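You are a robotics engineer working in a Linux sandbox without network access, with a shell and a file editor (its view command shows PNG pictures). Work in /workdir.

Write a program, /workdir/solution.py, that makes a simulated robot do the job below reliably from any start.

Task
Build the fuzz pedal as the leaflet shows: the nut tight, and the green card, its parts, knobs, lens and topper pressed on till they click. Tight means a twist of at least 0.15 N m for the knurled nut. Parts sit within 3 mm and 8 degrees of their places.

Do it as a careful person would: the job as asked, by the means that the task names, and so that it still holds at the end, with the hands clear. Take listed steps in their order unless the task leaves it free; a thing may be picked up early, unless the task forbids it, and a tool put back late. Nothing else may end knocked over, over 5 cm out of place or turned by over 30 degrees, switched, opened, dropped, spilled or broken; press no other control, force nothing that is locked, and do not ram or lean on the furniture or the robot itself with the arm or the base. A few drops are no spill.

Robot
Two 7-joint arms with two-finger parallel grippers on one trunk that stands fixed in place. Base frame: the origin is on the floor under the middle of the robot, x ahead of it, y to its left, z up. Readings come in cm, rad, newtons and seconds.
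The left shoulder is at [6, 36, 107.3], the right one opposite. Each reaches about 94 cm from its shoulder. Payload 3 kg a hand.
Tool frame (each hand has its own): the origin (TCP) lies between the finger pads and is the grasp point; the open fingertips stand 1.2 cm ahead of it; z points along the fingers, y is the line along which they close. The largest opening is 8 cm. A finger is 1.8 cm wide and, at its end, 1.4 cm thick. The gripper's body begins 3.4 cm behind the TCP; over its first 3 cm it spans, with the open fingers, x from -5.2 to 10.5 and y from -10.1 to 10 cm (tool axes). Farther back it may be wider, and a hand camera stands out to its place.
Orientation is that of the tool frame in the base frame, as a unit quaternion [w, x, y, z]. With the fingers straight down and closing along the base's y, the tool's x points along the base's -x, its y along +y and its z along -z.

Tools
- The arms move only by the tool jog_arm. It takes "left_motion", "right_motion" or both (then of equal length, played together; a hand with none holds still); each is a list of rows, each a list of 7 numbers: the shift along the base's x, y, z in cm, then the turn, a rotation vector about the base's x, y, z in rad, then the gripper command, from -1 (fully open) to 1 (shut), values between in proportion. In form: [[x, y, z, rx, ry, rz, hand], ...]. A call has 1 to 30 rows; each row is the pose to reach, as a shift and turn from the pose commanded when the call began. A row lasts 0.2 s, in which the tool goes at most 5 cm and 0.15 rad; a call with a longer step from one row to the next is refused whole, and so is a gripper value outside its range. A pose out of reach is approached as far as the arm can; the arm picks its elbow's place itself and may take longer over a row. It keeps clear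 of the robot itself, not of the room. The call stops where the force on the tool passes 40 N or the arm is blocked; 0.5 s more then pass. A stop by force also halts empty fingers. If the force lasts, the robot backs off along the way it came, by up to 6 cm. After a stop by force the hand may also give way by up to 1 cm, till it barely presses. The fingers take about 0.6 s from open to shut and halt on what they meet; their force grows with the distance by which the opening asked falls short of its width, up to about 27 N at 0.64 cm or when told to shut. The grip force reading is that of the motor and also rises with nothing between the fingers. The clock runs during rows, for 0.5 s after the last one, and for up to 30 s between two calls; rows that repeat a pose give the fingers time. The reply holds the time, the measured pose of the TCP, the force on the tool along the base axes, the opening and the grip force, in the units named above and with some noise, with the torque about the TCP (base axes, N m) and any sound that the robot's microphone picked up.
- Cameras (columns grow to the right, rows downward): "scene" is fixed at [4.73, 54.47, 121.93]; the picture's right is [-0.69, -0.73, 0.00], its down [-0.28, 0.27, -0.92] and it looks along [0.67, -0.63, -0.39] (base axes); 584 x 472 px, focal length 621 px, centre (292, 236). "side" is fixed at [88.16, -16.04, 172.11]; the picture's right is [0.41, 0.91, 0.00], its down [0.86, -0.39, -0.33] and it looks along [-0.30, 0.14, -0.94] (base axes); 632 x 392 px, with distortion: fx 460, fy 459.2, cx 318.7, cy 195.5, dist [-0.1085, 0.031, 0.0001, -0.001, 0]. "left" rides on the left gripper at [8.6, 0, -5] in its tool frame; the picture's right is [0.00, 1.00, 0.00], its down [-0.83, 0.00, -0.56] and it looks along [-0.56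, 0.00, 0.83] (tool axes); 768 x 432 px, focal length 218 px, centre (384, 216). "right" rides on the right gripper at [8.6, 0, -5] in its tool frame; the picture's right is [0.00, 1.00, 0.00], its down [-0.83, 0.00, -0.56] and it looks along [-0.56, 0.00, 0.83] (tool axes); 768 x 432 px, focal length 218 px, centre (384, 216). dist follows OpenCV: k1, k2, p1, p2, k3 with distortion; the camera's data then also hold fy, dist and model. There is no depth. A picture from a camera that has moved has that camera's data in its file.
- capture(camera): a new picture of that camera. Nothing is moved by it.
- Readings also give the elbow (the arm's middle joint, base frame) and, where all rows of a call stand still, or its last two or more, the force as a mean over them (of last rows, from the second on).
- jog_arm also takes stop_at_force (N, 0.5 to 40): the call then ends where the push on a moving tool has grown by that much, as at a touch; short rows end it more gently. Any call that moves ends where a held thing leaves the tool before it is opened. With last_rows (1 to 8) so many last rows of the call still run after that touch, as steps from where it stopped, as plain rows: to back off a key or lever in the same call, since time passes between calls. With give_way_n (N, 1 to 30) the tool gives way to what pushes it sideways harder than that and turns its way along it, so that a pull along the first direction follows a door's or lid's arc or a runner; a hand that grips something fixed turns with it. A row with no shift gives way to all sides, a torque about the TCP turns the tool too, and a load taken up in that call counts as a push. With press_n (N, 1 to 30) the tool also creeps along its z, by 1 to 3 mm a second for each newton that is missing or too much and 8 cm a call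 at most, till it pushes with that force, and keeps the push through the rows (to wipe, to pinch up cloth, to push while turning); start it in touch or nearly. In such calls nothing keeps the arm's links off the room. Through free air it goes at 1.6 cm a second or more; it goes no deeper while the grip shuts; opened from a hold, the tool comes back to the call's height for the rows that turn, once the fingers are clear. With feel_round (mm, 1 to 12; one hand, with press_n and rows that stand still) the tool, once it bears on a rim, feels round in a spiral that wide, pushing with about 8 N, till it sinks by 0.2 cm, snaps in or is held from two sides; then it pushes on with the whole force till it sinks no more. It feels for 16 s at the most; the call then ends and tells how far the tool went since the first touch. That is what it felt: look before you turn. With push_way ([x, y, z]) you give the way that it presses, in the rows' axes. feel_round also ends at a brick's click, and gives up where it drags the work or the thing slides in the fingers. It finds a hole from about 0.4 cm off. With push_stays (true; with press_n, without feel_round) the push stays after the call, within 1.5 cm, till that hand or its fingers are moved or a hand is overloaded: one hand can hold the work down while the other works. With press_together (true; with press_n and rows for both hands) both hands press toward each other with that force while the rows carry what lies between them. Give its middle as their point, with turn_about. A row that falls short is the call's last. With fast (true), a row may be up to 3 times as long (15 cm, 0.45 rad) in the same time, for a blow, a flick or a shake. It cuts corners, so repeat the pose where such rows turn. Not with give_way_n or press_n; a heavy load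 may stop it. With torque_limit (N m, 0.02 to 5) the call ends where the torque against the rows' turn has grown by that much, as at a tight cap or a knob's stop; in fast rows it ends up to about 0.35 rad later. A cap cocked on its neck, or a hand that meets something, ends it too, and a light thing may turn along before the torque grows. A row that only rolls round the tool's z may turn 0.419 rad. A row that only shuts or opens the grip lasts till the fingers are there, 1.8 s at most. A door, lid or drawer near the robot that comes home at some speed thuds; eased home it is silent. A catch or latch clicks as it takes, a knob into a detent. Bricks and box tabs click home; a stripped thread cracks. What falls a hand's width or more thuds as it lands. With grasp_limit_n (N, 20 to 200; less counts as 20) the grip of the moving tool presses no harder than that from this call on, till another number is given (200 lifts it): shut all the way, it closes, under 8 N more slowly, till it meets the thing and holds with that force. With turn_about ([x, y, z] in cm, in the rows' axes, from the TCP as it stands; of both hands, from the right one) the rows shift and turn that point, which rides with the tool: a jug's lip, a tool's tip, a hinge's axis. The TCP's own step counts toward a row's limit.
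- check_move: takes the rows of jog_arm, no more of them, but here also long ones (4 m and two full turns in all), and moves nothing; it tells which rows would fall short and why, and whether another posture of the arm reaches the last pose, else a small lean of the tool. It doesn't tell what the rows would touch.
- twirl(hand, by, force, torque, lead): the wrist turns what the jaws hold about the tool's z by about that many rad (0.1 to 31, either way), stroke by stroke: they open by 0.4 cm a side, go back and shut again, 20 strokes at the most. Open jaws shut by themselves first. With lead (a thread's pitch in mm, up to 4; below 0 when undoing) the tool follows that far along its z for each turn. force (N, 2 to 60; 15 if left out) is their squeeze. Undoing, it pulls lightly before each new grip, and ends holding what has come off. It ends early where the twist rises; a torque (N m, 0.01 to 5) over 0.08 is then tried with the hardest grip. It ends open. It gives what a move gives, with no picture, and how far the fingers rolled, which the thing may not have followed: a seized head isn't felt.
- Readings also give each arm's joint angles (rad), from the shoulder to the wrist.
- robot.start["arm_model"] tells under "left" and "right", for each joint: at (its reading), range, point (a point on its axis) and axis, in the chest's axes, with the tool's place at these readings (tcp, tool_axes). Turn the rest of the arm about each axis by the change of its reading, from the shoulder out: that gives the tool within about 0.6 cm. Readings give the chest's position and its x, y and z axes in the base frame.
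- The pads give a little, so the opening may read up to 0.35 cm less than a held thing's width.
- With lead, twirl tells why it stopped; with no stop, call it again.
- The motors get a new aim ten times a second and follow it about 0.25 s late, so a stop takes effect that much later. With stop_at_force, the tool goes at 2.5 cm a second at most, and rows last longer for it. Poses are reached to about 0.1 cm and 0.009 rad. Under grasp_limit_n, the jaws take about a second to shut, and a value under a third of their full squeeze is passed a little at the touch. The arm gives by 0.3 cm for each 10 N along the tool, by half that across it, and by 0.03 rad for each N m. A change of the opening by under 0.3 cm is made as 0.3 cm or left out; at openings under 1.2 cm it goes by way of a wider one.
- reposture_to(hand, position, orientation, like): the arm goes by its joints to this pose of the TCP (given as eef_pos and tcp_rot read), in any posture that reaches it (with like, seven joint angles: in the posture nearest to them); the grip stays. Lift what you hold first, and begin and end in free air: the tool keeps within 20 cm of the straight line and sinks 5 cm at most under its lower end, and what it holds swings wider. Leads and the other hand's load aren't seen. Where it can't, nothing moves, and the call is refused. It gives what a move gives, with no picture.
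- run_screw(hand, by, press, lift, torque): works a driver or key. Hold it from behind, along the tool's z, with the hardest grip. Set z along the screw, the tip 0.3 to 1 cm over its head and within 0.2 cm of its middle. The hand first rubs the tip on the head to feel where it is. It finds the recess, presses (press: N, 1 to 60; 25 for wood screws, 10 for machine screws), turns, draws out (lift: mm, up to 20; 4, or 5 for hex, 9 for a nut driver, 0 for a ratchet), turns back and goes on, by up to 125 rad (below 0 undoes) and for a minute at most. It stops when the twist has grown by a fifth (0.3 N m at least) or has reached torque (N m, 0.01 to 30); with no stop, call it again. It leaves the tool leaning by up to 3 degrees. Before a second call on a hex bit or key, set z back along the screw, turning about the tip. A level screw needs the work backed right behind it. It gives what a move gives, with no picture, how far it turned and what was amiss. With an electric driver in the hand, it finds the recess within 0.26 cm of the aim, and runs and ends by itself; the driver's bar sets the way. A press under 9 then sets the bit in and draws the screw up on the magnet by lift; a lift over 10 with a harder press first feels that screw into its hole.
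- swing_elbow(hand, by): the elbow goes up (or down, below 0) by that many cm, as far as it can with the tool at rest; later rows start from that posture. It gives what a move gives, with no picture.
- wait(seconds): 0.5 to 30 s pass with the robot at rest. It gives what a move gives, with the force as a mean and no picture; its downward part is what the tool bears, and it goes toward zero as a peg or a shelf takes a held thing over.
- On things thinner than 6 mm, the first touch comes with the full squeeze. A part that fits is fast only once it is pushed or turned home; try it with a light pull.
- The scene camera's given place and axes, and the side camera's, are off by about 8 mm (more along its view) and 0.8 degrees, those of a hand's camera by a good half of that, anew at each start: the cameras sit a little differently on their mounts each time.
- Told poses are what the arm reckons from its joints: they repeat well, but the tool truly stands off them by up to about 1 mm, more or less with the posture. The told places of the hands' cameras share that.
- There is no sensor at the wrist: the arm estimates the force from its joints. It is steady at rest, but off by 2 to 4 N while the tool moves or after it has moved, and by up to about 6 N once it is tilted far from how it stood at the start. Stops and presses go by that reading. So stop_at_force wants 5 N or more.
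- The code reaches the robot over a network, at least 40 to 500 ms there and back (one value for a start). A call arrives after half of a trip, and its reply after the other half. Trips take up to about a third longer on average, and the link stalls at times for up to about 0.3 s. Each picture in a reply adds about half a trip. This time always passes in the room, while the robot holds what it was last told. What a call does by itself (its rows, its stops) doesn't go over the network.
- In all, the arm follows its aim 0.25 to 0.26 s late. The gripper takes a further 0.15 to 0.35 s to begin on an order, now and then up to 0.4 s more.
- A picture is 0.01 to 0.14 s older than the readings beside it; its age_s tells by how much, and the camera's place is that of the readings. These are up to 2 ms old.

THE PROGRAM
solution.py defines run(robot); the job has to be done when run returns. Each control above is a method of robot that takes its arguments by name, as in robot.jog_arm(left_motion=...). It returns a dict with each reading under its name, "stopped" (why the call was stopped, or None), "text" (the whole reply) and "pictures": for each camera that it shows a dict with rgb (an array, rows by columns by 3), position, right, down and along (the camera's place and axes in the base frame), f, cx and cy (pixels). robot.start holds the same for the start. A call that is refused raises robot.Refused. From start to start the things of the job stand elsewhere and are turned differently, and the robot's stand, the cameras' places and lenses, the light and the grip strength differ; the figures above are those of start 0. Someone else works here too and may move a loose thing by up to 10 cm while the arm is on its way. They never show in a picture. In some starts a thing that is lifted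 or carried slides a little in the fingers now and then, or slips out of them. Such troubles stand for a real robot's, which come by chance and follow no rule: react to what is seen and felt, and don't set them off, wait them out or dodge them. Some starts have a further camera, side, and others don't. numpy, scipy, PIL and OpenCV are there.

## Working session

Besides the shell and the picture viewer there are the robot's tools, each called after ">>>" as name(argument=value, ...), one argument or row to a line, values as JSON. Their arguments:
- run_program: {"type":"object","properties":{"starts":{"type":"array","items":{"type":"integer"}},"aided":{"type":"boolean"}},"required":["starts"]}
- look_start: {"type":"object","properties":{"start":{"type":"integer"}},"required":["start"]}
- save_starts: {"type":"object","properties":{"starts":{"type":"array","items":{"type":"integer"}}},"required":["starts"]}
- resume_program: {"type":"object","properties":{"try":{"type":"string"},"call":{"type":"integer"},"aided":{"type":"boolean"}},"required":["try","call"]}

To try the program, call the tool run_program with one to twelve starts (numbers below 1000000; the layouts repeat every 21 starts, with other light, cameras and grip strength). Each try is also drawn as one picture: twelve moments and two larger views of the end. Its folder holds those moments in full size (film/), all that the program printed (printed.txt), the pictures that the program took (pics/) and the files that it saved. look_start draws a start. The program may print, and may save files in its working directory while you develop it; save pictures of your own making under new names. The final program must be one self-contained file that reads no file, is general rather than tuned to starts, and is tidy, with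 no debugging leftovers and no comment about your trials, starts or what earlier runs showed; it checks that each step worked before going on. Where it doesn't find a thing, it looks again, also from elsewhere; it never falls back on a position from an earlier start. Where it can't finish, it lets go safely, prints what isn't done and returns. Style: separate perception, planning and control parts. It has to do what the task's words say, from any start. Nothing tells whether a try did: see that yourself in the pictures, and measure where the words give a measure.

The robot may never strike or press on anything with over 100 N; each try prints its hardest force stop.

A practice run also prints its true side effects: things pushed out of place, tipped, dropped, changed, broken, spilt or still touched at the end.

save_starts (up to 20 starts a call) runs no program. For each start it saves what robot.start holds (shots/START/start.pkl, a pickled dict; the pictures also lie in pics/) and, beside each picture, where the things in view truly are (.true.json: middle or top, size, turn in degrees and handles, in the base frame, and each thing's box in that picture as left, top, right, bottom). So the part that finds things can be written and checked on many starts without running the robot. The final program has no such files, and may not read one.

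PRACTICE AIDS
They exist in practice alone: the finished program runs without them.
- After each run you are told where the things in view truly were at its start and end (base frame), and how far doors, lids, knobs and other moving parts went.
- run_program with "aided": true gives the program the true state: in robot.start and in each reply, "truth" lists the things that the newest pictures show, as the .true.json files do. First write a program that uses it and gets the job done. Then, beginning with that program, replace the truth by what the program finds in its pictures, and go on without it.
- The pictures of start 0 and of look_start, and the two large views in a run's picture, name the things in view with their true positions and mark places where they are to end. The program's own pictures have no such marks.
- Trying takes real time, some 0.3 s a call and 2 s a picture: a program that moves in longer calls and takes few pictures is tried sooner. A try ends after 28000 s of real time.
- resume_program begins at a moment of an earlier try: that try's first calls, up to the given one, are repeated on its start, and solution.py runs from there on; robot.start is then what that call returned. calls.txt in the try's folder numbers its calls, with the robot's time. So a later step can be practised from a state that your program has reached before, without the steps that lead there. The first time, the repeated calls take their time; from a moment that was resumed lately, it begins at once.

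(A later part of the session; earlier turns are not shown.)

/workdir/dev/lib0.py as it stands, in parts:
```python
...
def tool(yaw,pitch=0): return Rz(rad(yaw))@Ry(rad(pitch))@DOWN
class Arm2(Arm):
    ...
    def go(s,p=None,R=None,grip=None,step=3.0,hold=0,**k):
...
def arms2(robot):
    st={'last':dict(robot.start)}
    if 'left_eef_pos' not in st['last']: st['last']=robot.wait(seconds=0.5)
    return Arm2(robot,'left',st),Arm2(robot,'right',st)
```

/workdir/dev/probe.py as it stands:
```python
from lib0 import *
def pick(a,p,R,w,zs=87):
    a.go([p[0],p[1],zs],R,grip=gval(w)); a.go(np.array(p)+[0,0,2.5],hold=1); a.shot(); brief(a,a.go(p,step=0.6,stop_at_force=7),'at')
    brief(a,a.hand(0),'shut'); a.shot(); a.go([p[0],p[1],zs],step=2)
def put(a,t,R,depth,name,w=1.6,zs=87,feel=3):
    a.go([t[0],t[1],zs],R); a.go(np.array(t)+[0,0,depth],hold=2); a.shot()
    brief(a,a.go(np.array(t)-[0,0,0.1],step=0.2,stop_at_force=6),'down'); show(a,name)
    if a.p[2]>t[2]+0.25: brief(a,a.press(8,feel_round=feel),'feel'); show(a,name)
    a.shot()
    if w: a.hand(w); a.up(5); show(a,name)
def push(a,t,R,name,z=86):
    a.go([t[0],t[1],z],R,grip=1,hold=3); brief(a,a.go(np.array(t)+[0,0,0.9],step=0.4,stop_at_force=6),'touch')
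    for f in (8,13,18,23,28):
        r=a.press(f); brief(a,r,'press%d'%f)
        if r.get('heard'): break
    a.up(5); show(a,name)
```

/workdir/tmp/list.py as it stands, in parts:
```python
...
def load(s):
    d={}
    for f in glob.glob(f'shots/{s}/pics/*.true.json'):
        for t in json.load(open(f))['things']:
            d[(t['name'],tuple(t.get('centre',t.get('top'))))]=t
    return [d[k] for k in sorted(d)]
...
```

View /workdir/tmp/a.png

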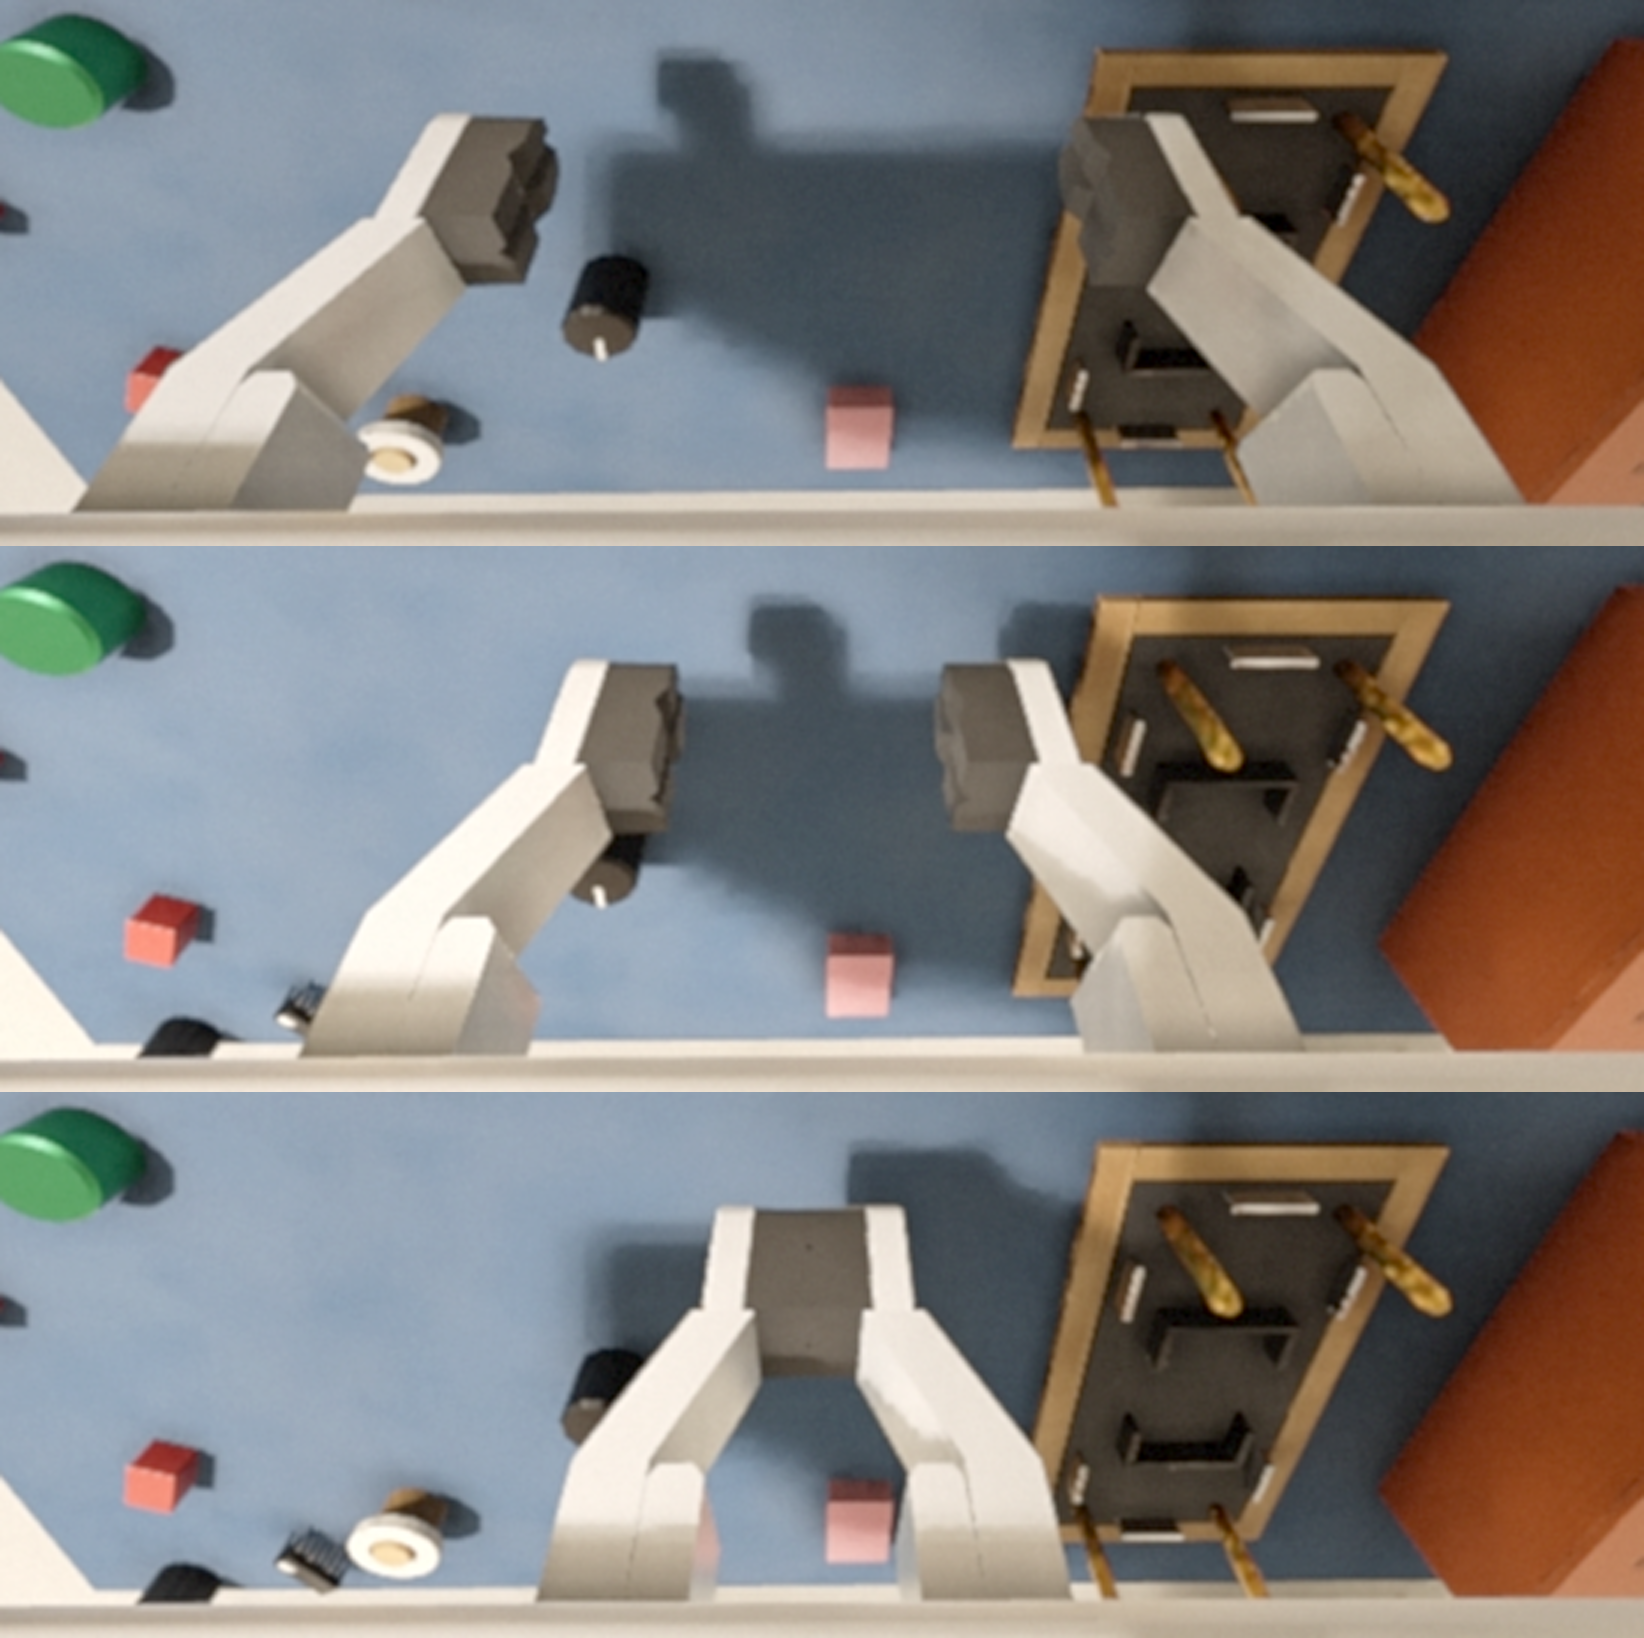

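```bash
cd /workdir; cat > solution.py <<'E'
import sys; sys.path.insert(0,'/workdir/dev')
from probe import *
import time
def run(robot):
    L,R=arms2(robot)
    print(robot.start['arm_model']['right'])
    R.go([50,-25,95],tool(0)); L.go([40,50,100],tool(0))
    def chk(a,way):
        rows=[[*(np.array(p)-a.cp),*Rot.from_matrix(Rm@a.cR.T).as_rotvec(),-1] for p,Rm in way]
        t=time.time(); r=robot.check_move(**{a.side+'_motion':[[float(v) for v in x] for x in rows]}); return r,time.time()-t
    r,t=chk(R,[([70,-20,78],tool(0))]); print(r,t)
    r,t=chk(R,[([70,-20,78],tool(0)),([90,-20,78],tool(0))]); print(r,t)
    r,t=chk(R,[([60,-20,78],tool(-80)),([60,-20,78],tool(-150))]); print(r,t)
    for x in (82,83,84,85,86,87):
        r,t=chk(R,[([x,-36,78],tool(0))]); print(x,r['text'][:200],round(t,2))
    for x in (36,42,50,60,70):
        for yaw,pit in ((0,51.5),(90,51.5),(-60,51.5),(180,-32),(0,-32),(90,-32),(180,51.5)):
            r,t=chk(R,[([x,-20,90],tool(yaw/2,0)),([x,-20,90],tool(yaw,0)),([x,-20,77.5],tool(yaw,pit))]); print(x,yaw,pit,r['text'][:150],round(t,2))
    print(robot.wait(seconds=0.5)['time'])
E
```

```text
(no output)
```

>>> run_program(
  starts=[1],
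  aided=true,
)

```text
start 1: the program ran to its end; ended at 12 s after 47 calls; force stops 0; side effects: none; picture: runs/016_start1/film.png
truly, at the start (base frame, cm): pedal battery middle [71.1, 18.6, 76.9], turned -95.0 degrees; board spacer middle [53.1, 9.2, 75.9], turned -169.0 degrees; board spacer middle [54.9, 18.6, 76.9], turned 160.0 degrees; board spacer middle [73.1, 11.2, 76.9], turned -137.0 degrees; board spacer middle [57.1, 27.0, 75.9], turned 142.0 degrees; pedal cover middle [62.2, -4.3, 77.8], turned -90.0 degrees; switch washer middle [70.0, -33.5, 77.0], turned -90.0 degrees; pedal circuit card middle [64.2, 7.2, 78.8], turned -90.0 degrees; chip middle [53.8, -30.0, 76.4], turned -46.0 degrees; film capacitor middle [64.4, -20.5, 76.6], turned -90.0 degrees; film capacitor middle [76.0, -25.9, 75.6], turned 7.0 degrees; knurled nut middle [58.3, -44.2, 76.4], turned 13.0 degrees; pedal knob middle [57.3, -36.0, 76.7], turned 53.0 degrees; pedal knob middle [52.3, -39.3, 75.7], turned 28.0 degrees; pedal knob middle [52.3, -19.9, 75.7], turned -121.0 degrees; lamp lens middle [64.7, -43.5, 76.5], turned 122.0 degrees
truly, at the end (base frame, cm): pedal battery middle [71.1, 18.6, 76.9], turned -95.0 degrees; board spacer middle [53.1, 9.2, 75.9], turned -169.0 degrees; board spacer middle [54.9, 18.6, 76.9], turned 160.0 degrees; board spacer middle [73.1, 11.2, 76.9], turned -137.0 degrees; board spacer middle [57.1, 27.0, 75.9], turned 142.0 degrees; pedal cover middle [62.2, -4.3, 77.8], turned -90.0 degrees; switch washer middle [70.0, -33.5, 77.0], turned -90.0 degrees; pedal circuit card middle [64.2, 7.2, 78.8], turned -90.0 degrees; chip middle [53.8, -30.0, 76.4], turned -46.0 degrees; film capacitor middle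 [64.4, -20.5, 76.6], turned -90.0 degrees; film capacitor middle [76.0, -25.9, 75.6], turned 7.0 degrees; knurled nut middle [58.3, -44.2, 76.4], turned 13.0 degrees; pedal knob middle [57.3, -36.0, 76.7], turned 53.0 degrees; pedal knob middle [52.3, -39.3, 75.7], turned 28.0 degrees; pedal knob middle [52.3, -19.9, 75.7], turned -121.0 degrees; lamp lens middle [64.7, -43.5, 76.5], turned 122.0 degrees
 76.2]}, {'name': 'knurled nut', 'centre': [58.3, -44.2, 76.4], 'size': [2.6, 2.6, 0.8], 'yaw': 13.0, 'tilt': 0, 'foot_top_z': [76.0, 76.8]}, {'name': 'pedal knob', 'centre': [57.3, -36.0, 76.7], 'size': [1.9, 1.9, 1.5], 'yaw': 53.0, 'tilt': 0, 'foot_top_z': [76.0, 77.5]}, {'name': 'pedal knob', 'centre': [52.3, -39.3, 75.7], 'size': [1.9, 1.9, 1.5], 'yaw': 28.0, 'tilt': 0, 'foot_top_z': [75.0, 76.5]}, {'name': 'pedal knob', 'centre': [52.3, -19.9, 75.7], 'size': [1.9, 1.9, 1.5], 'yaw': -121.0, 'tilt': 0, 'foot_top_z': [75.0, 76.5]}, {'name': 'lamp lens', 'centre': [64.7, -43.5, 76.5], 'size': [1.3, 1.3, 1.1], 'yaw': 122.0, 'tilt': 0, 'foot_top_z': [76.0, 77.1]}], 'pictures': {}} 0.27044034004211426
82 every row is in reach 0.1
83 every row is in reach 0.1
84 every row is in reach 0.09
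85 every row is in reach 0.1
86 every row is in reach 0.11
87 right hand would fall short: row 1 (row 1: the arm is stretched; short by 0.8 cm and 0.0 rad; no clear posture reaches the last pose from here; it does with the tool turned by [0.0, -0.524, 0.0] rad a 0.3
36 0 51.5 every row is in reach 0.09
36 90 51.5 every row is in reach 0.09
36 -60 51.5 every row is in reach 0.1
36 180 -32 every row is in reach 0.1
36 0 -32 every row is in reach 0.21
36 90 -32 every row is in reach 0.1
36 180 51.5 every row is in reach 0.1
42 0 51.5 every row is in reach 0.09
42 90 51.5 every row is in reach 0.1
42 -60 51.5 every row is in reach 0.09
42 180 -32 every row is in reach 0.1
42 0 -32 every row is in reach 0.09
42 90 -32 every row is in reach 0.09
42 180 51.5 every row is in reach 0.1
50 0 51.5 every row is in reach 0.1
50 90 51.5 every row is in reach 0.1
50 -60 51.5 every row is in reach 0.1
50 180 -32 every row is in reach 0.1
50 0 -32 every row is in reach 0.09
50 90 -32 every row is in reach 0.09
50 180 51.5 every row is in reach 0.11
60 0 51.5 every row is in reach 0.09
60 90 51.5 every row is in reach 0.1
60 -60 51.5 every row is in reach 0.09
60 180 -32 every row is in reach 0.1
60 0 -32 every row is in reach 0.09
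60 90 -32 every row is in reach 0.1
60 180 51.5 every row is in reach 0.1
70 0 51.5 right hand would fall short: row 3 (row 3: the arm is stretched; short by 3.0 cm and 0.227 rad; no clear posture reaches the last pose from here; it d 0.29
70 90 51.5 every row is in reach 0.1
70 -60 51.5 every row is in reach 0.22
70 180 -32 every row is in reach 0.1
70 0 -32 every row is in reach 0.09
70 90 -32 every row is in reach 0.09
70 180 51.5 every row is in reach 0.1
12.4
```

```bash
cd /workdir; head -c 5500 runs/016_start1/printed.txt; df -h /workdir | tail -1
```

```text
{'at': [-0.0295, -0.32236, 0.02583, 2.59146, 0.011, 0.87197, -0.01222], 'range': [[-2.86234, 2.86234], [-1.72788, 1.72788], [-2.86234, 2.86234], [0.10472, 3.03687], [-2.86234, 2.86234], [-0.57596, 3.12414], [-3.64774, 2.07694]], 'point': [[6.0, -36.0, 0.0], [6.0, -36.0, 0.0], [-4.01, -35.7, 29.97], [3.82, -35.72, 32.59], [38.53, -36.05, 14.21], [38.53, -36.05, 14.21], [47.33, -36.15, 3.52]], 'axis': [[0.0, 0.0, 1.0], [0.0296, 0.9996, 0.0], [-0.3167, 0.0094, 0.9485], [0.0051, 1.0, -0.0082], [0.7658, -0.0091, -0.643], [0.0121, 0.9999, 0.0002], [0.0004, 0.0002, -1.0]], 'slides': [False, False, False, False, False, False, False], 'tcp': [47.34, -36.15, -6.48], 'tool_axes': [[-1.0, 0.0, -0.0004], [0.0, 1.0, 0.0002], [0.0004, 0.0002, -1.0]]}
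{'stopped': None, 'text': 'every row is in reach', 'every row is in reach': '', 'truth': [{'name': 'pedal battery', 'centre': [71.1, 18.6, 76.9], 'size': [2.6, 4.8, 1.8], 'yaw': -95.0, 'tilt': 0, 'foot_top_z': [76.0, 77.7]}, {'name': 'board spacer', 'centre': [53.1, 9.2, 75.9], 'size': [1.0, 1.0, 1.9], 'yaw': -169.0, 'tilt': 0, 'foot_top_z': [75.0, 76.9]}, {'name': 'board spacer', 'centre': [54.9, 18.6, 76.9], 'size': [1.0, 1.0, 1.9], 'yaw': 160.0, 'tilt': 0, 'foot_top_z': [76.0, 77.9]}, {'name': 'board spacer', 'centre': [73.1, 11.2, 76.9], 'size': [1.0, 1.0, 1.9], 'yaw': -137.0, 'tilt': 0, 'foot_top_z': [76.0, 77.9]}, {'name': 'board spacer', 'centre': [57.1, 27.0, 75.9], 'size': [1.0, 1.0, 1.9], 'yaw': 142.0, 'tilt': 0, 'foot_top_z': [75.0, 76.9]}, {'name': 'pedal cover', 'centre': [62.2, -4.3, 77.8], 'size': [5.8, 13.0, 3.7], 'yaw': -90.0, 'tilt': 0, 'foot_top_z': [76.0, 79.7]}, {'name': 'switch washer', 'centre': [70.0, -33.5, 77.0], 'size': [2.4, 2.4, 0.3], 'yaw': -90.0, 'tilt': 0, 'foot_top_z': [76.9, 77.2]}, {'name': 'pedal circuit card', 'centre': [64.2, 7.2, 78.8], 'size': [5.0, 12.2, 3.8], 'yaw': -90.0, 'tilt': 0, 'foot_top_z': [76.9, 80.7]}, {'name': 'chip', 'centre': [53.8, -30.0, 76.4], 'size': [0.8, 2.0, 0.8], 'yaw': -46.0, 'tilt': 0, 'foot_top_z': [76.0, 76.8]}, {'name': 'film capacitor', 'centre': [64.4, -20.5, 76.6], 'size': [0.8, 1.8, 1.2], 'yaw': -90.0, 'tilt': 0, 'foot_top_z': [76.0, 77.2]}, {'name': 'film capacitor', 'centre': [76.0, -25.9, 75.6], 'size': [0.8, 1.8, 1.2], 'yaw': 7.0, 'tilt': 180, 'foot_top_z': [75.0, 76.2]}, {'name': 'knurled nut', 'centre': [58.3, -44.2, 76.4], 'size': [2.6, 2.6, 0.8], 'yaw': 13.0, 'tilt': 0, 'foot_top_z': [76.0, 76.8]}, {'name': 'pedal knob', 'centre': [57.3, -36.0, 76.7], 'size': [1.9, 1.9, 1.5], 'yaw': 53.0, 'tilt':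 0, 'foot_top_z': [76.0, 77.5]}, {'name': 'pedal knob', 'centre': [52.3, -39.3, 75.7], 'size': [1.9, 1.9, 1.5], 'yaw': 28.0, 'tilt': 0, 'foot_top_z': [75.0, 76.5]}, {'name': 'pedal knob', 'centre': [52.3, -19.9, 75.7], 'size': [1.9, 1.9, 1.5], 'yaw': -121.0, 'tilt': 0, 'foot_top_z': [75.0, 76.5]}, {'name': 'lamp lens', 'centre': [64.7, -43.5, 76.5], 'size': [1.3, 1.3, 1.1], 'yaw': 122.0, 'tilt': 0, 'foot_top_z': [76.0, 77.1]}], 'pictures': {}} 0.2686126232147217
{'stopped': None, 'text': 'right hand would fall short: row 2 (row 2: the arm is stretched; short by 5.4 cm and 0.0 rad; no clear posture reaches the last pose from here)', 'right hand would fall short': 'row 2 (row 2: the arm is stretched; short by 5.4 cm and 0.0 rad; no clear posture reaches the last pose from here)', 'truth': [{'name': 'pedal battery', 'centre': [71.1, 18.6, 76.9], 'size': [2.6, 4.8, 1.8], 'yaw': -95.0, 'tilt': 0, 'foot_top_z': [76.0, 77.7]}, {'name': 'board spacer', 'centre': [53.1, 9.2, 75.9], 'size': [1.0, 1.0, 1.9], 'yaw': -169.0, 'tilt': 0, 'foot_top_z': [75.0, 76.9]}, {'name': 'board spacer', 'centre': [54.9, 18.6, 76.9], 'size': [1.0, 1.0, 1.9], 'yaw': 160.0, 'tilt': 0, 'foot_top_z': [76.0, 77.9]}, {'name': 'board spacer', 'centre': [73.1, 11.2, 76.9], 'size': [1.0, 1.0, 1.9], 'yaw': -137.0, 'tilt': 0, 'foot_top_z': [76.0, 77.9]}, {'name': 'board spacer', 'centre': [57.1, 27.0, 75.9], 'size': [1.0, 1.0, 1.9], 'yaw': 142.0, 'tilt': 0, 'foot_top_z': [75.0, 76.9]}, {'name': 'pedal cover', 'centre': [62.2, -4.3, 77.8], 'size': [5.8, 13.0, 3.7], 'yaw': -90.0, 'tilt': 0, 'foot_top_z': [76.0, 79.7]}, {'name': 'switch washer', 'centre': [70.0, -33.5, 77.0], 'size': [2.4, 2.4, 0.3], 'yaw': -90.0, 'tilt': 0, 'foot_top_z': [76.9, 77.2]}, {'name': 'pedal circuit card', 'centre': [64.2, 7.2, 78.8],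 'size': [5.0, 12.2, 3.8], 'yaw': -90.0, 'tilt': 0, 'foot_top_z': [76.9, 80.7]}, {'name': 'chip', 'centre': [53.8, -30.0, 76.4], 'size': [0.8, 2.0, 0.8], 'yaw': -46.0, 'tilt': 0, 'foot_top_z': [76.0, 76.8]}, {'name': 'film capacitor', 'centre': [64.4, -20.5, 76.6], 'size': [0.8, 1.8, 1.2], 'yaw': -90.0, 'tilt': 0, 'foot_top_z': [76.0, 77.2]}, {'name': 'film capacitor', 'centre': [76.0, -25.9, 75.6], 'size': [0.8, 1.8, 1.2], 'yaw': 7.0, 'tilt': 180, 'foot_top_z': [75.0, 76.2]}, {'name': 'knurled nut', 'centre': [58.3, -44.2, 76.4], 'size': [2.6, 2.6, 0.8], 'yaw': 13.0, 'tilt': 0, 'foot_top_z': [76.0, 76.8]}, {'name': 'pedal knob', 'centre': [57.3, -36.0, 76.7], 'size': [1.9, 1.9, 1.5], 'yaw': 53.0, 'tilt': 0, 'foot_top_z': [76.0, 77.5]}, {'name': 'pedal knob', 'centre': [52.3, -39.3, 75.7], 'size': [1.9, 1.9, 1.5], 'yaw': 28.0, 'tilt': 0, 'foot_top_z': [75.0, 76.5]}, {'name': 'pedal knob', 'centre': [52.3, -19.9, 75.7], 'size': [1.9, 1.9, 1.5], 'yaw': -121.0, 'tilt': 0, 'foot_top_z': [75.0, 76.5]}, {'name': 'lamp lens', 'centre': [64.7, -43.5, 76.5], 'size': [1.3, 1.3, 1.1], 'yaw': 122.0, 'tilt': 0, 'foot_top_z': [76.0, 77.1]}], 'pi/dev/vda        252G  1.8G   80G   3% /
```

```bash
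cd /workdir; mkdir -p src; cat > dev/core0.py <<'E'
import numpy as np, cv2, pickle
from scipy.spatial.transform import Rotation
UP=np.array([0,0,1.]); SHOULDER={'left':np.array([6,36,107.3]),'right':np.array([6,-36,107.3])}
MOUNT=np.array([8.6,0,-5.])
def turn(v): return Rotation.from_rotvec(v).as_matrix()
def tool(yaw,pitch=0): return turn([0,0,np.radians(yaw)])@turn([0,np.radians(pitch),0])@np.diag([-1.,1,-1])
def stretch(side,pos,rot):
    w=pos-20.7*rot[:,2]-SHOULDER[side]; along=w@rot[:,2]
    return np.hypot(np.linalg.norm(w-along*rot[:,2])-8.8,along)
class Hand:
    def __init__(s,robot,side):
        s.robot,s.side=robot,side; s.read(robot.start); s.pos,s.rot=s.at.copy(),s.at_rot; s.grip=-1.; s.yaw=s.pitch=0.
    def read(s,r):
        s.at=np.array(r[s.side+'_eef_pos'],float); w,x,y,z=r[s.side+'_tcp_rot']; s.at_rot=Rotation.from_quat([x,y,z,w]).as_matrix(); s.width=r[s.side+'_width']
    def go(s,way,hold=1,width=None):
        if width is not None: s.grip=1-width/4
        poses=[]; a=np.array([*s.pos,s.yaw,s.pitch])
        for b in way:
            b=np.array(b,float); n=int(max(1,np.ceil(np.linalg.norm(b[:3]-a[:3])/4.5),np.ceil(np.linalg.norm(b[3:]-a[3:])/8)))
            poses+=[a+(b-a)*i/n for i in range(1,n+1)]; a=b
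        poses+=[a]*hold
        for i in range(0,len(poses),30):
            part=poses[i:i+30]
            rows=[[*map(float,q[:3]-s.pos),*map(float,Rotation.from_matrix(tool(*q[3:])@s.rot.T).as_rotvec()),s.grip] for q in part]
            r=s.robot.jog_arm(**{s.side+'_motion':rows}); s.read(r)
            s.pos,s.rot=part[-1][:3],tool(*part[-1][3:]); s.yaw,s.pitch=part[-1][3:]
            if r['stopped'] or 'out of reach' in r['text']:
                print('STOP',r['stopped'],a); s.pos,s.rot=s.at.copy(),s.at_rot
    def look(s,log,tag):
        r=s.robot.capture(camera=s.side); p=dict(r['pictures'][s.side])
        p.update(tag=tag,side=s.side,width=s.width,at=s.at,at_rot=s.at_rot,cmd=s.pos,truth=r.get('truth')); log.append(p); return p
E
cat > solution.py <<'E'
import sys; sys.path.insert(0,'/workdir/dev')
from core0 import *
def run(robot):
    H={s:Hand(robot,s) for s in ('left','right')}; log=[]; T={}
    rng=np.random.default_rng(1)
    def note(tr):
        for t in tr or []: T[(t['name'],tuple(t.get('centre',t.get('top'))))]=t
    note(robot.start['truth'])
    def view(h,cam,yaw,pitch,tag,width=None,lift=None):
        R=tool(yaw,pitch); p=np.array(cam,float)-R@MOUNT
        while stretch(h.side,p,R)>69.5:
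            d=SHOULDER[h.side]-p; d[2]=0; p+=0.5*d/np.linalg.norm(d)
        way=[[*p,yaw,pitch]]
        if lift: way=[[*h.pos[:2],lift,h.yaw,h.pitch],[*p[:2],lift,yaw,pitch]]+way
        h.go(way,hold=2,width=width); q=h.look(log,tag); note(q['truth'])
    H['right'].go([[42,-52,102,0,0]]); H['left'].go([[50,18,104,0,0]],hold=2); note(H['left'].look(log,'over')['truth'])
    card=[t for t in T.values() if 'card' in t['name']][0]['centre']; m=np.array([card[0],card[1]-19.2,76])
    for side,ys in (('left',(38,26,14)),('right',(-3,-16,-29))):
        h=H[side]
        if side=='right': h.go([[50,-22,104,0,0]],hold=2); note(h.look(log,'over')['truth'])
        for x,yy,w in ((-8,ys,8),(5,ys[::-1],3)):
            for y in yy: view(h,m+[x,y,17],0,20,'survey',w)
        # turned views for checking the calibration
        c=m+([-2,14,0] if side=='left' else [-2,-3,0])
        for yaw in ((60,-60,-120,-180) if side=='left' else (-60,60,120,180)):
            R=tool(yaw,0); view(h,c+[0,0,9]+R@MOUNT,yaw,0,'turn',5.5)
        h.go([[*h.pos,0,0]])
        for t in list(T.values()):
            c=np.array(t.get('centre',t.get('top')),float)
            if (c[1]>m[1])!=(side=='left') or any(k in t['name'] for k in ('card','cover','base')): continue
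            s=76 if abs(c[0]-m[0])<11 and abs(c[1]-m[1])<32.8 else 75
            g=np.array([c[0],c[1],s]); far=c[0]-m[0]>6; near=abs(c[1]-m[1]-12)<22
            z=7 if near else 3
            view(h,g+[-2.5,0,z+8.3],0,20,'nadir:%s:%.1f:%.1f'%(t['name'],*c[:2]),8,lift=85.5)
            yaw=0 if far else float(rng.choice([-60,-30,30,60])); pit=15 if far else 0
            view(h,g+[0,0,z+1.5]+tool(yaw,pit)@MOUNT,yaw,pit,'near:%s:%.1f:%.1f'%(t['name'],*c[:2]),4.5,lift=85.5 if near else None)
        h.go([[*h.pos[:2],92,h.yaw,h.pitch],[42,52 if side=='left' else -52,102,0,0]])
    for p in log: p['truth']=None
    pickle.dump((log,list(T.values()),m),open('log.pkl','wb')); print(len(log),len(T),[t['name'] for t in T.values() if 'top' in t['name'] or 'base' in t['name']])
E
```

```text
(no output)
```

>>> run_program(
  starts=[8,10],
  aided=true,
)

```text
start 8: the program ran to its end; ended at 148 s after 105 calls; force stops 0; side effects: none; picture: runs/017_start8/film.png
truly, at the start (base frame, cm): pedal battery middle [70.6, 2.4, 76.6], turned 63.0 degrees; board spacer middle [55.1, 26.9, 75.9], turned -84.0 degrees; board spacer middle [49.8, 12.7, 76.9], turned -2.0 degrees; board spacer middle [59.0, 12.7, 76.9], turned -107.0 degrees; board spacer middle [72.8, 15.6, 75.9], turned 104.0 degrees; pedal cover middle [59.2, -1.2, 77.8], turned -90.0 degrees; switch washer middle [65.0, -33.5, 77.0], turned -90.0 degrees; pedal circuit card middle [59.2, 7.2, 78.8], turned -90.0 degrees; chip middle [54.1, -40.8, 76.4], turned -111.0 degrees; film capacitor middle [47.0, -20.5, 75.4], turned -11.0 degrees; film capacitor middle [46.4, -13.9, 75.4], turned -35.0 degrees; knurled nut middle [47.8, -31.4, 75.9], turned 130.0 degrees; pedal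 knob middle [55.8, -37.4, 76.7], turned -94.0 degrees; pedal knob middle [47.5, -26.2, 76.1], turned -138.0 degrees; pedal knob middle [53.4, -27.0, 76.7], turned -90.0 degrees; lamp lens middle [69.0, -36.3, 76.5], turned -72.0 degrees
truly, at the end (base frame, cm): pedal battery middle [70.6, 2.4, 76.6], turned 63.0 degrees; board spacer middle [55.1, 26.9, 75.9], turned -84.0 degrees; board spacer middle [49.8, 12.7, 76.9], turned -2.0 degrees; board spacer middle [59.0, 12.7, 76.9], turned -107.0 degrees; board spacer middle [72.8, 15.6, 75.9], turned 104.0 degrees; pedal cover middle [59.2, -1.2, 77.8], turned -90.0 degrees; switch washer middle [65.0, -33.5, 77.0], turned -90.0 degrees; pedal circuit card middle [59.2, 7.2, 78.8], turned -90.0 degrees; chip middle [54.1, -40.8, 76.4], turned -111.0 degrees; film capacitor middle [47.0, -20.5, 75.4], turned -11.0 degrees; film capacitor middle [46.4, -13.9, 75.4], turned -35.0 degrees; knurled nut middle [47.8, -31.4, 75.9], turned 130.0 degrees; pedal knob middle [55.8, -37.4, 76.7], turned -94.0 degrees; pedal knob middle [47.5, -26.2, 76.1], turned -138.0 degrees; pedal knob middle [52.6, -22.9, 76.7], turned -64.0 degrees; lamp lens middle [69.0, -36.3, 76.5], turned -72.0 degrees
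50 18 []

start 10: the program ran to its end; ended at 169 s after 105 calls; force stops 0; side effects: none; picture: runs/017_start10/film.png
truly, at the start (base frame, cm): pedal battery middle [68.9, 32.8, 75.9], turned 14.0 degrees; board spacer middle [79.0, 29.1, 75.9], turned -77.0 degrees; board spacer middle [64.3, 29.6, 75.9], turned -163.0 degrees; board spacer middle [72.0, 16.9, 76.9], turned 57.0 degrees; board spacer middle [84.6, 17.2, 76.9], turned 83.0 degrees; pedal cover middle [74.2, 3.8, 77.8], turned -90.0 degrees; switch washer middle [80.0, -28.5, 77.0], turned -90.0 degrees; pedal circuit card middle [74.2, 12.2, 78.8], turned -90.0 degrees; chip middle [84.6, -24.0, 76.4], turned -9.0 degrees; film capacitor middle [76.2, -36.4, 76.4], turned 99.0 degrees; film capacitor middle [63.0, -14.9, 75.7], turned 178.0 degrees; knurled nut middle [82.7, -37.7, 76.4], turned -23.0 degrees; pedal knob middle [61.4, -7.7, 75.9], turned -93.0 degrees; pedal knob middle [70.2, -32.0, 76.7], turned 53.0 degrees; pedal knob middle [61.7, -34.3, 75.9], turned -105.0 degrees; lamp lens middle [62.5, -24.7, 75.5], turned 86.0 degrees
truly, at the end (base frame, cm): pedal battery middle [68.9, 32.8, 75.9], turned 14.0 degrees; board spacer middle [79.0, 29.1, 75.9], turned -77.0 degrees; board spacer middle [64.3, 29.6, 75.9], turned -163.0 degrees; board spacer middle [72.0, 16.9, 76.9], turned 57.0 degrees; board spacer middle [84.6, 17.2, 76.9], turned 83.0 degrees; pedal cover middle [74.2, 3.8, 77.8], turned -90.0 degrees; switch washer middle [80.0, -28.5, 77.0], turned -90.0 degrees; pedal circuit card middle [74.2, 12.2, 78.8], turned -90.0 degrees; chip middle [84.6, -24.0, 76.4], turned -9.0 degrees; film capacitor middle [76.2, -36.4,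 76.4], turned 99.0 degrees; film capacitor middle [63.0, -14.9, 75.7], turned 178.0 degrees; knurled nut middle [82.7, -37.7, 76.4], turned -23.0 degrees; pedal knob middle [61.4, -7.7, 75.9], turned -93.0 degrees; pedal knob middle [70.2, -32.0, 76.7], turned 53.0 degrees; pedal knob middle [61.7, -34.3, 75.9], turned -105.0 degrees; lamp lens middle [62.5, -24.7, 75.5], turned 86.0 degrees
50 16 []
```

```bash
cd /workdir; ls -d runs/01[7-9]*; cat runs/017*/printed.txt | cut -c1-300
```

```text
runs/017_start10
runs/017_start8
50 16 []
50 18 []
```

```bash
cd /workdir; cat > tmp/v.py <<'E'
import sys,pickle,cv2,numpy as np
log,T,m=pickle.load(open(sys.argv[1]+'/log.pkl','rb'))
S=[p for p in log if p['tag']=='survey']
ims=[S[i]['rgb'][::-1,::-1,::-1] for i in (0,1,4,5,6,8,9,11)]
cv2.imwrite('tmp/a.png',np.vstack([np.hstack(ims[i:i+2]) for i in range(0,8,2)]))
E
python3 tmp/v.py runs/017_start8
```

```text
(no output)
```

View /workdir/tmp/a.png

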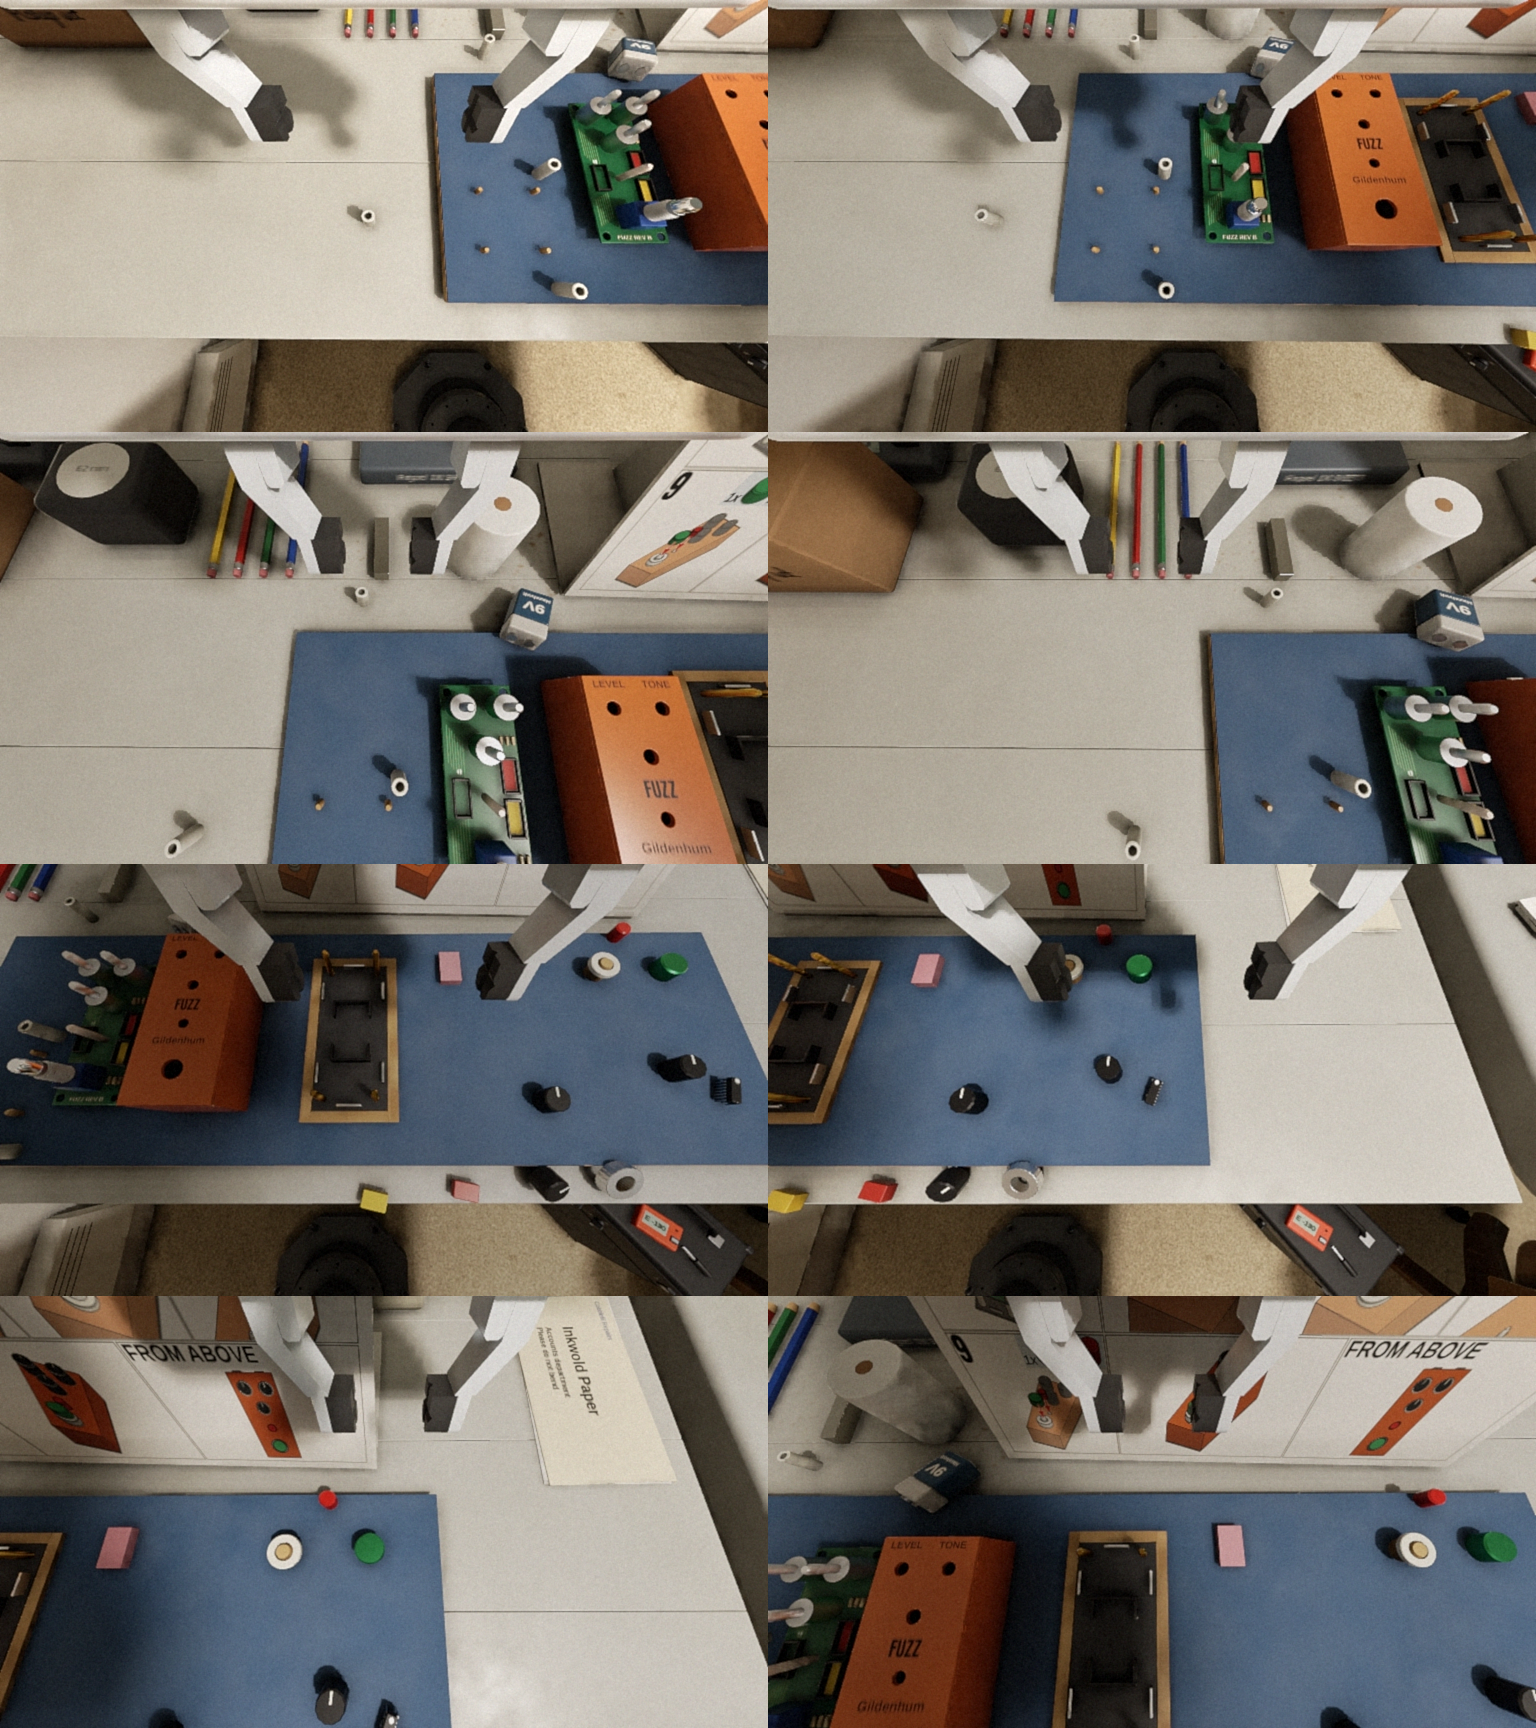

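```bash
cd /workdir; python3 - <<'E'
s=open('solution.py').read()
s=s.replace("""        for t in list(T.values()):
""","""        if side=='right':
            G=[]
            for p in log[-10:-4]:
                a=cv2.GaussianBlur(p['rgb'].astype(np.float32),(0,0),1.5); g=(a[...,1]-np.maximum(a[...,0],a[...,2]))/(a[...,1]+20)>0.15
                v,u=np.nonzero(g); d=np.outer((u-383.5)/p['f'],p['right'])+np.outer((v-215.5)/p['f'],p['down'])+p['along']
                X=p['position']+d*((76.8-p['position'][2])/d[:,2:]); ok=(abs(X[:,0]-m[0])<14)&(X[:,1]<m[1]-4)&(X[:,1]>m[1]-38)&(d[:,2]<0)
                if ok.sum()>60: G.append(np.median(X[ok],0))
            if G: note([dict(name='topper',centre=list(np.median(G,0).round(1)),yaw=0,tilt=0,size=[2.2,2.2,1.3])])
        for t in list(T.values()):
""").replace("len(log),len(T),[t['name'] for t in T.values() if 'top' in t['name'] or 'base' in t['name']]","len(log)")
open('solution.py','w').write(s)
E
cp solution.py dev/collect.py
```

```text
(no output)
```

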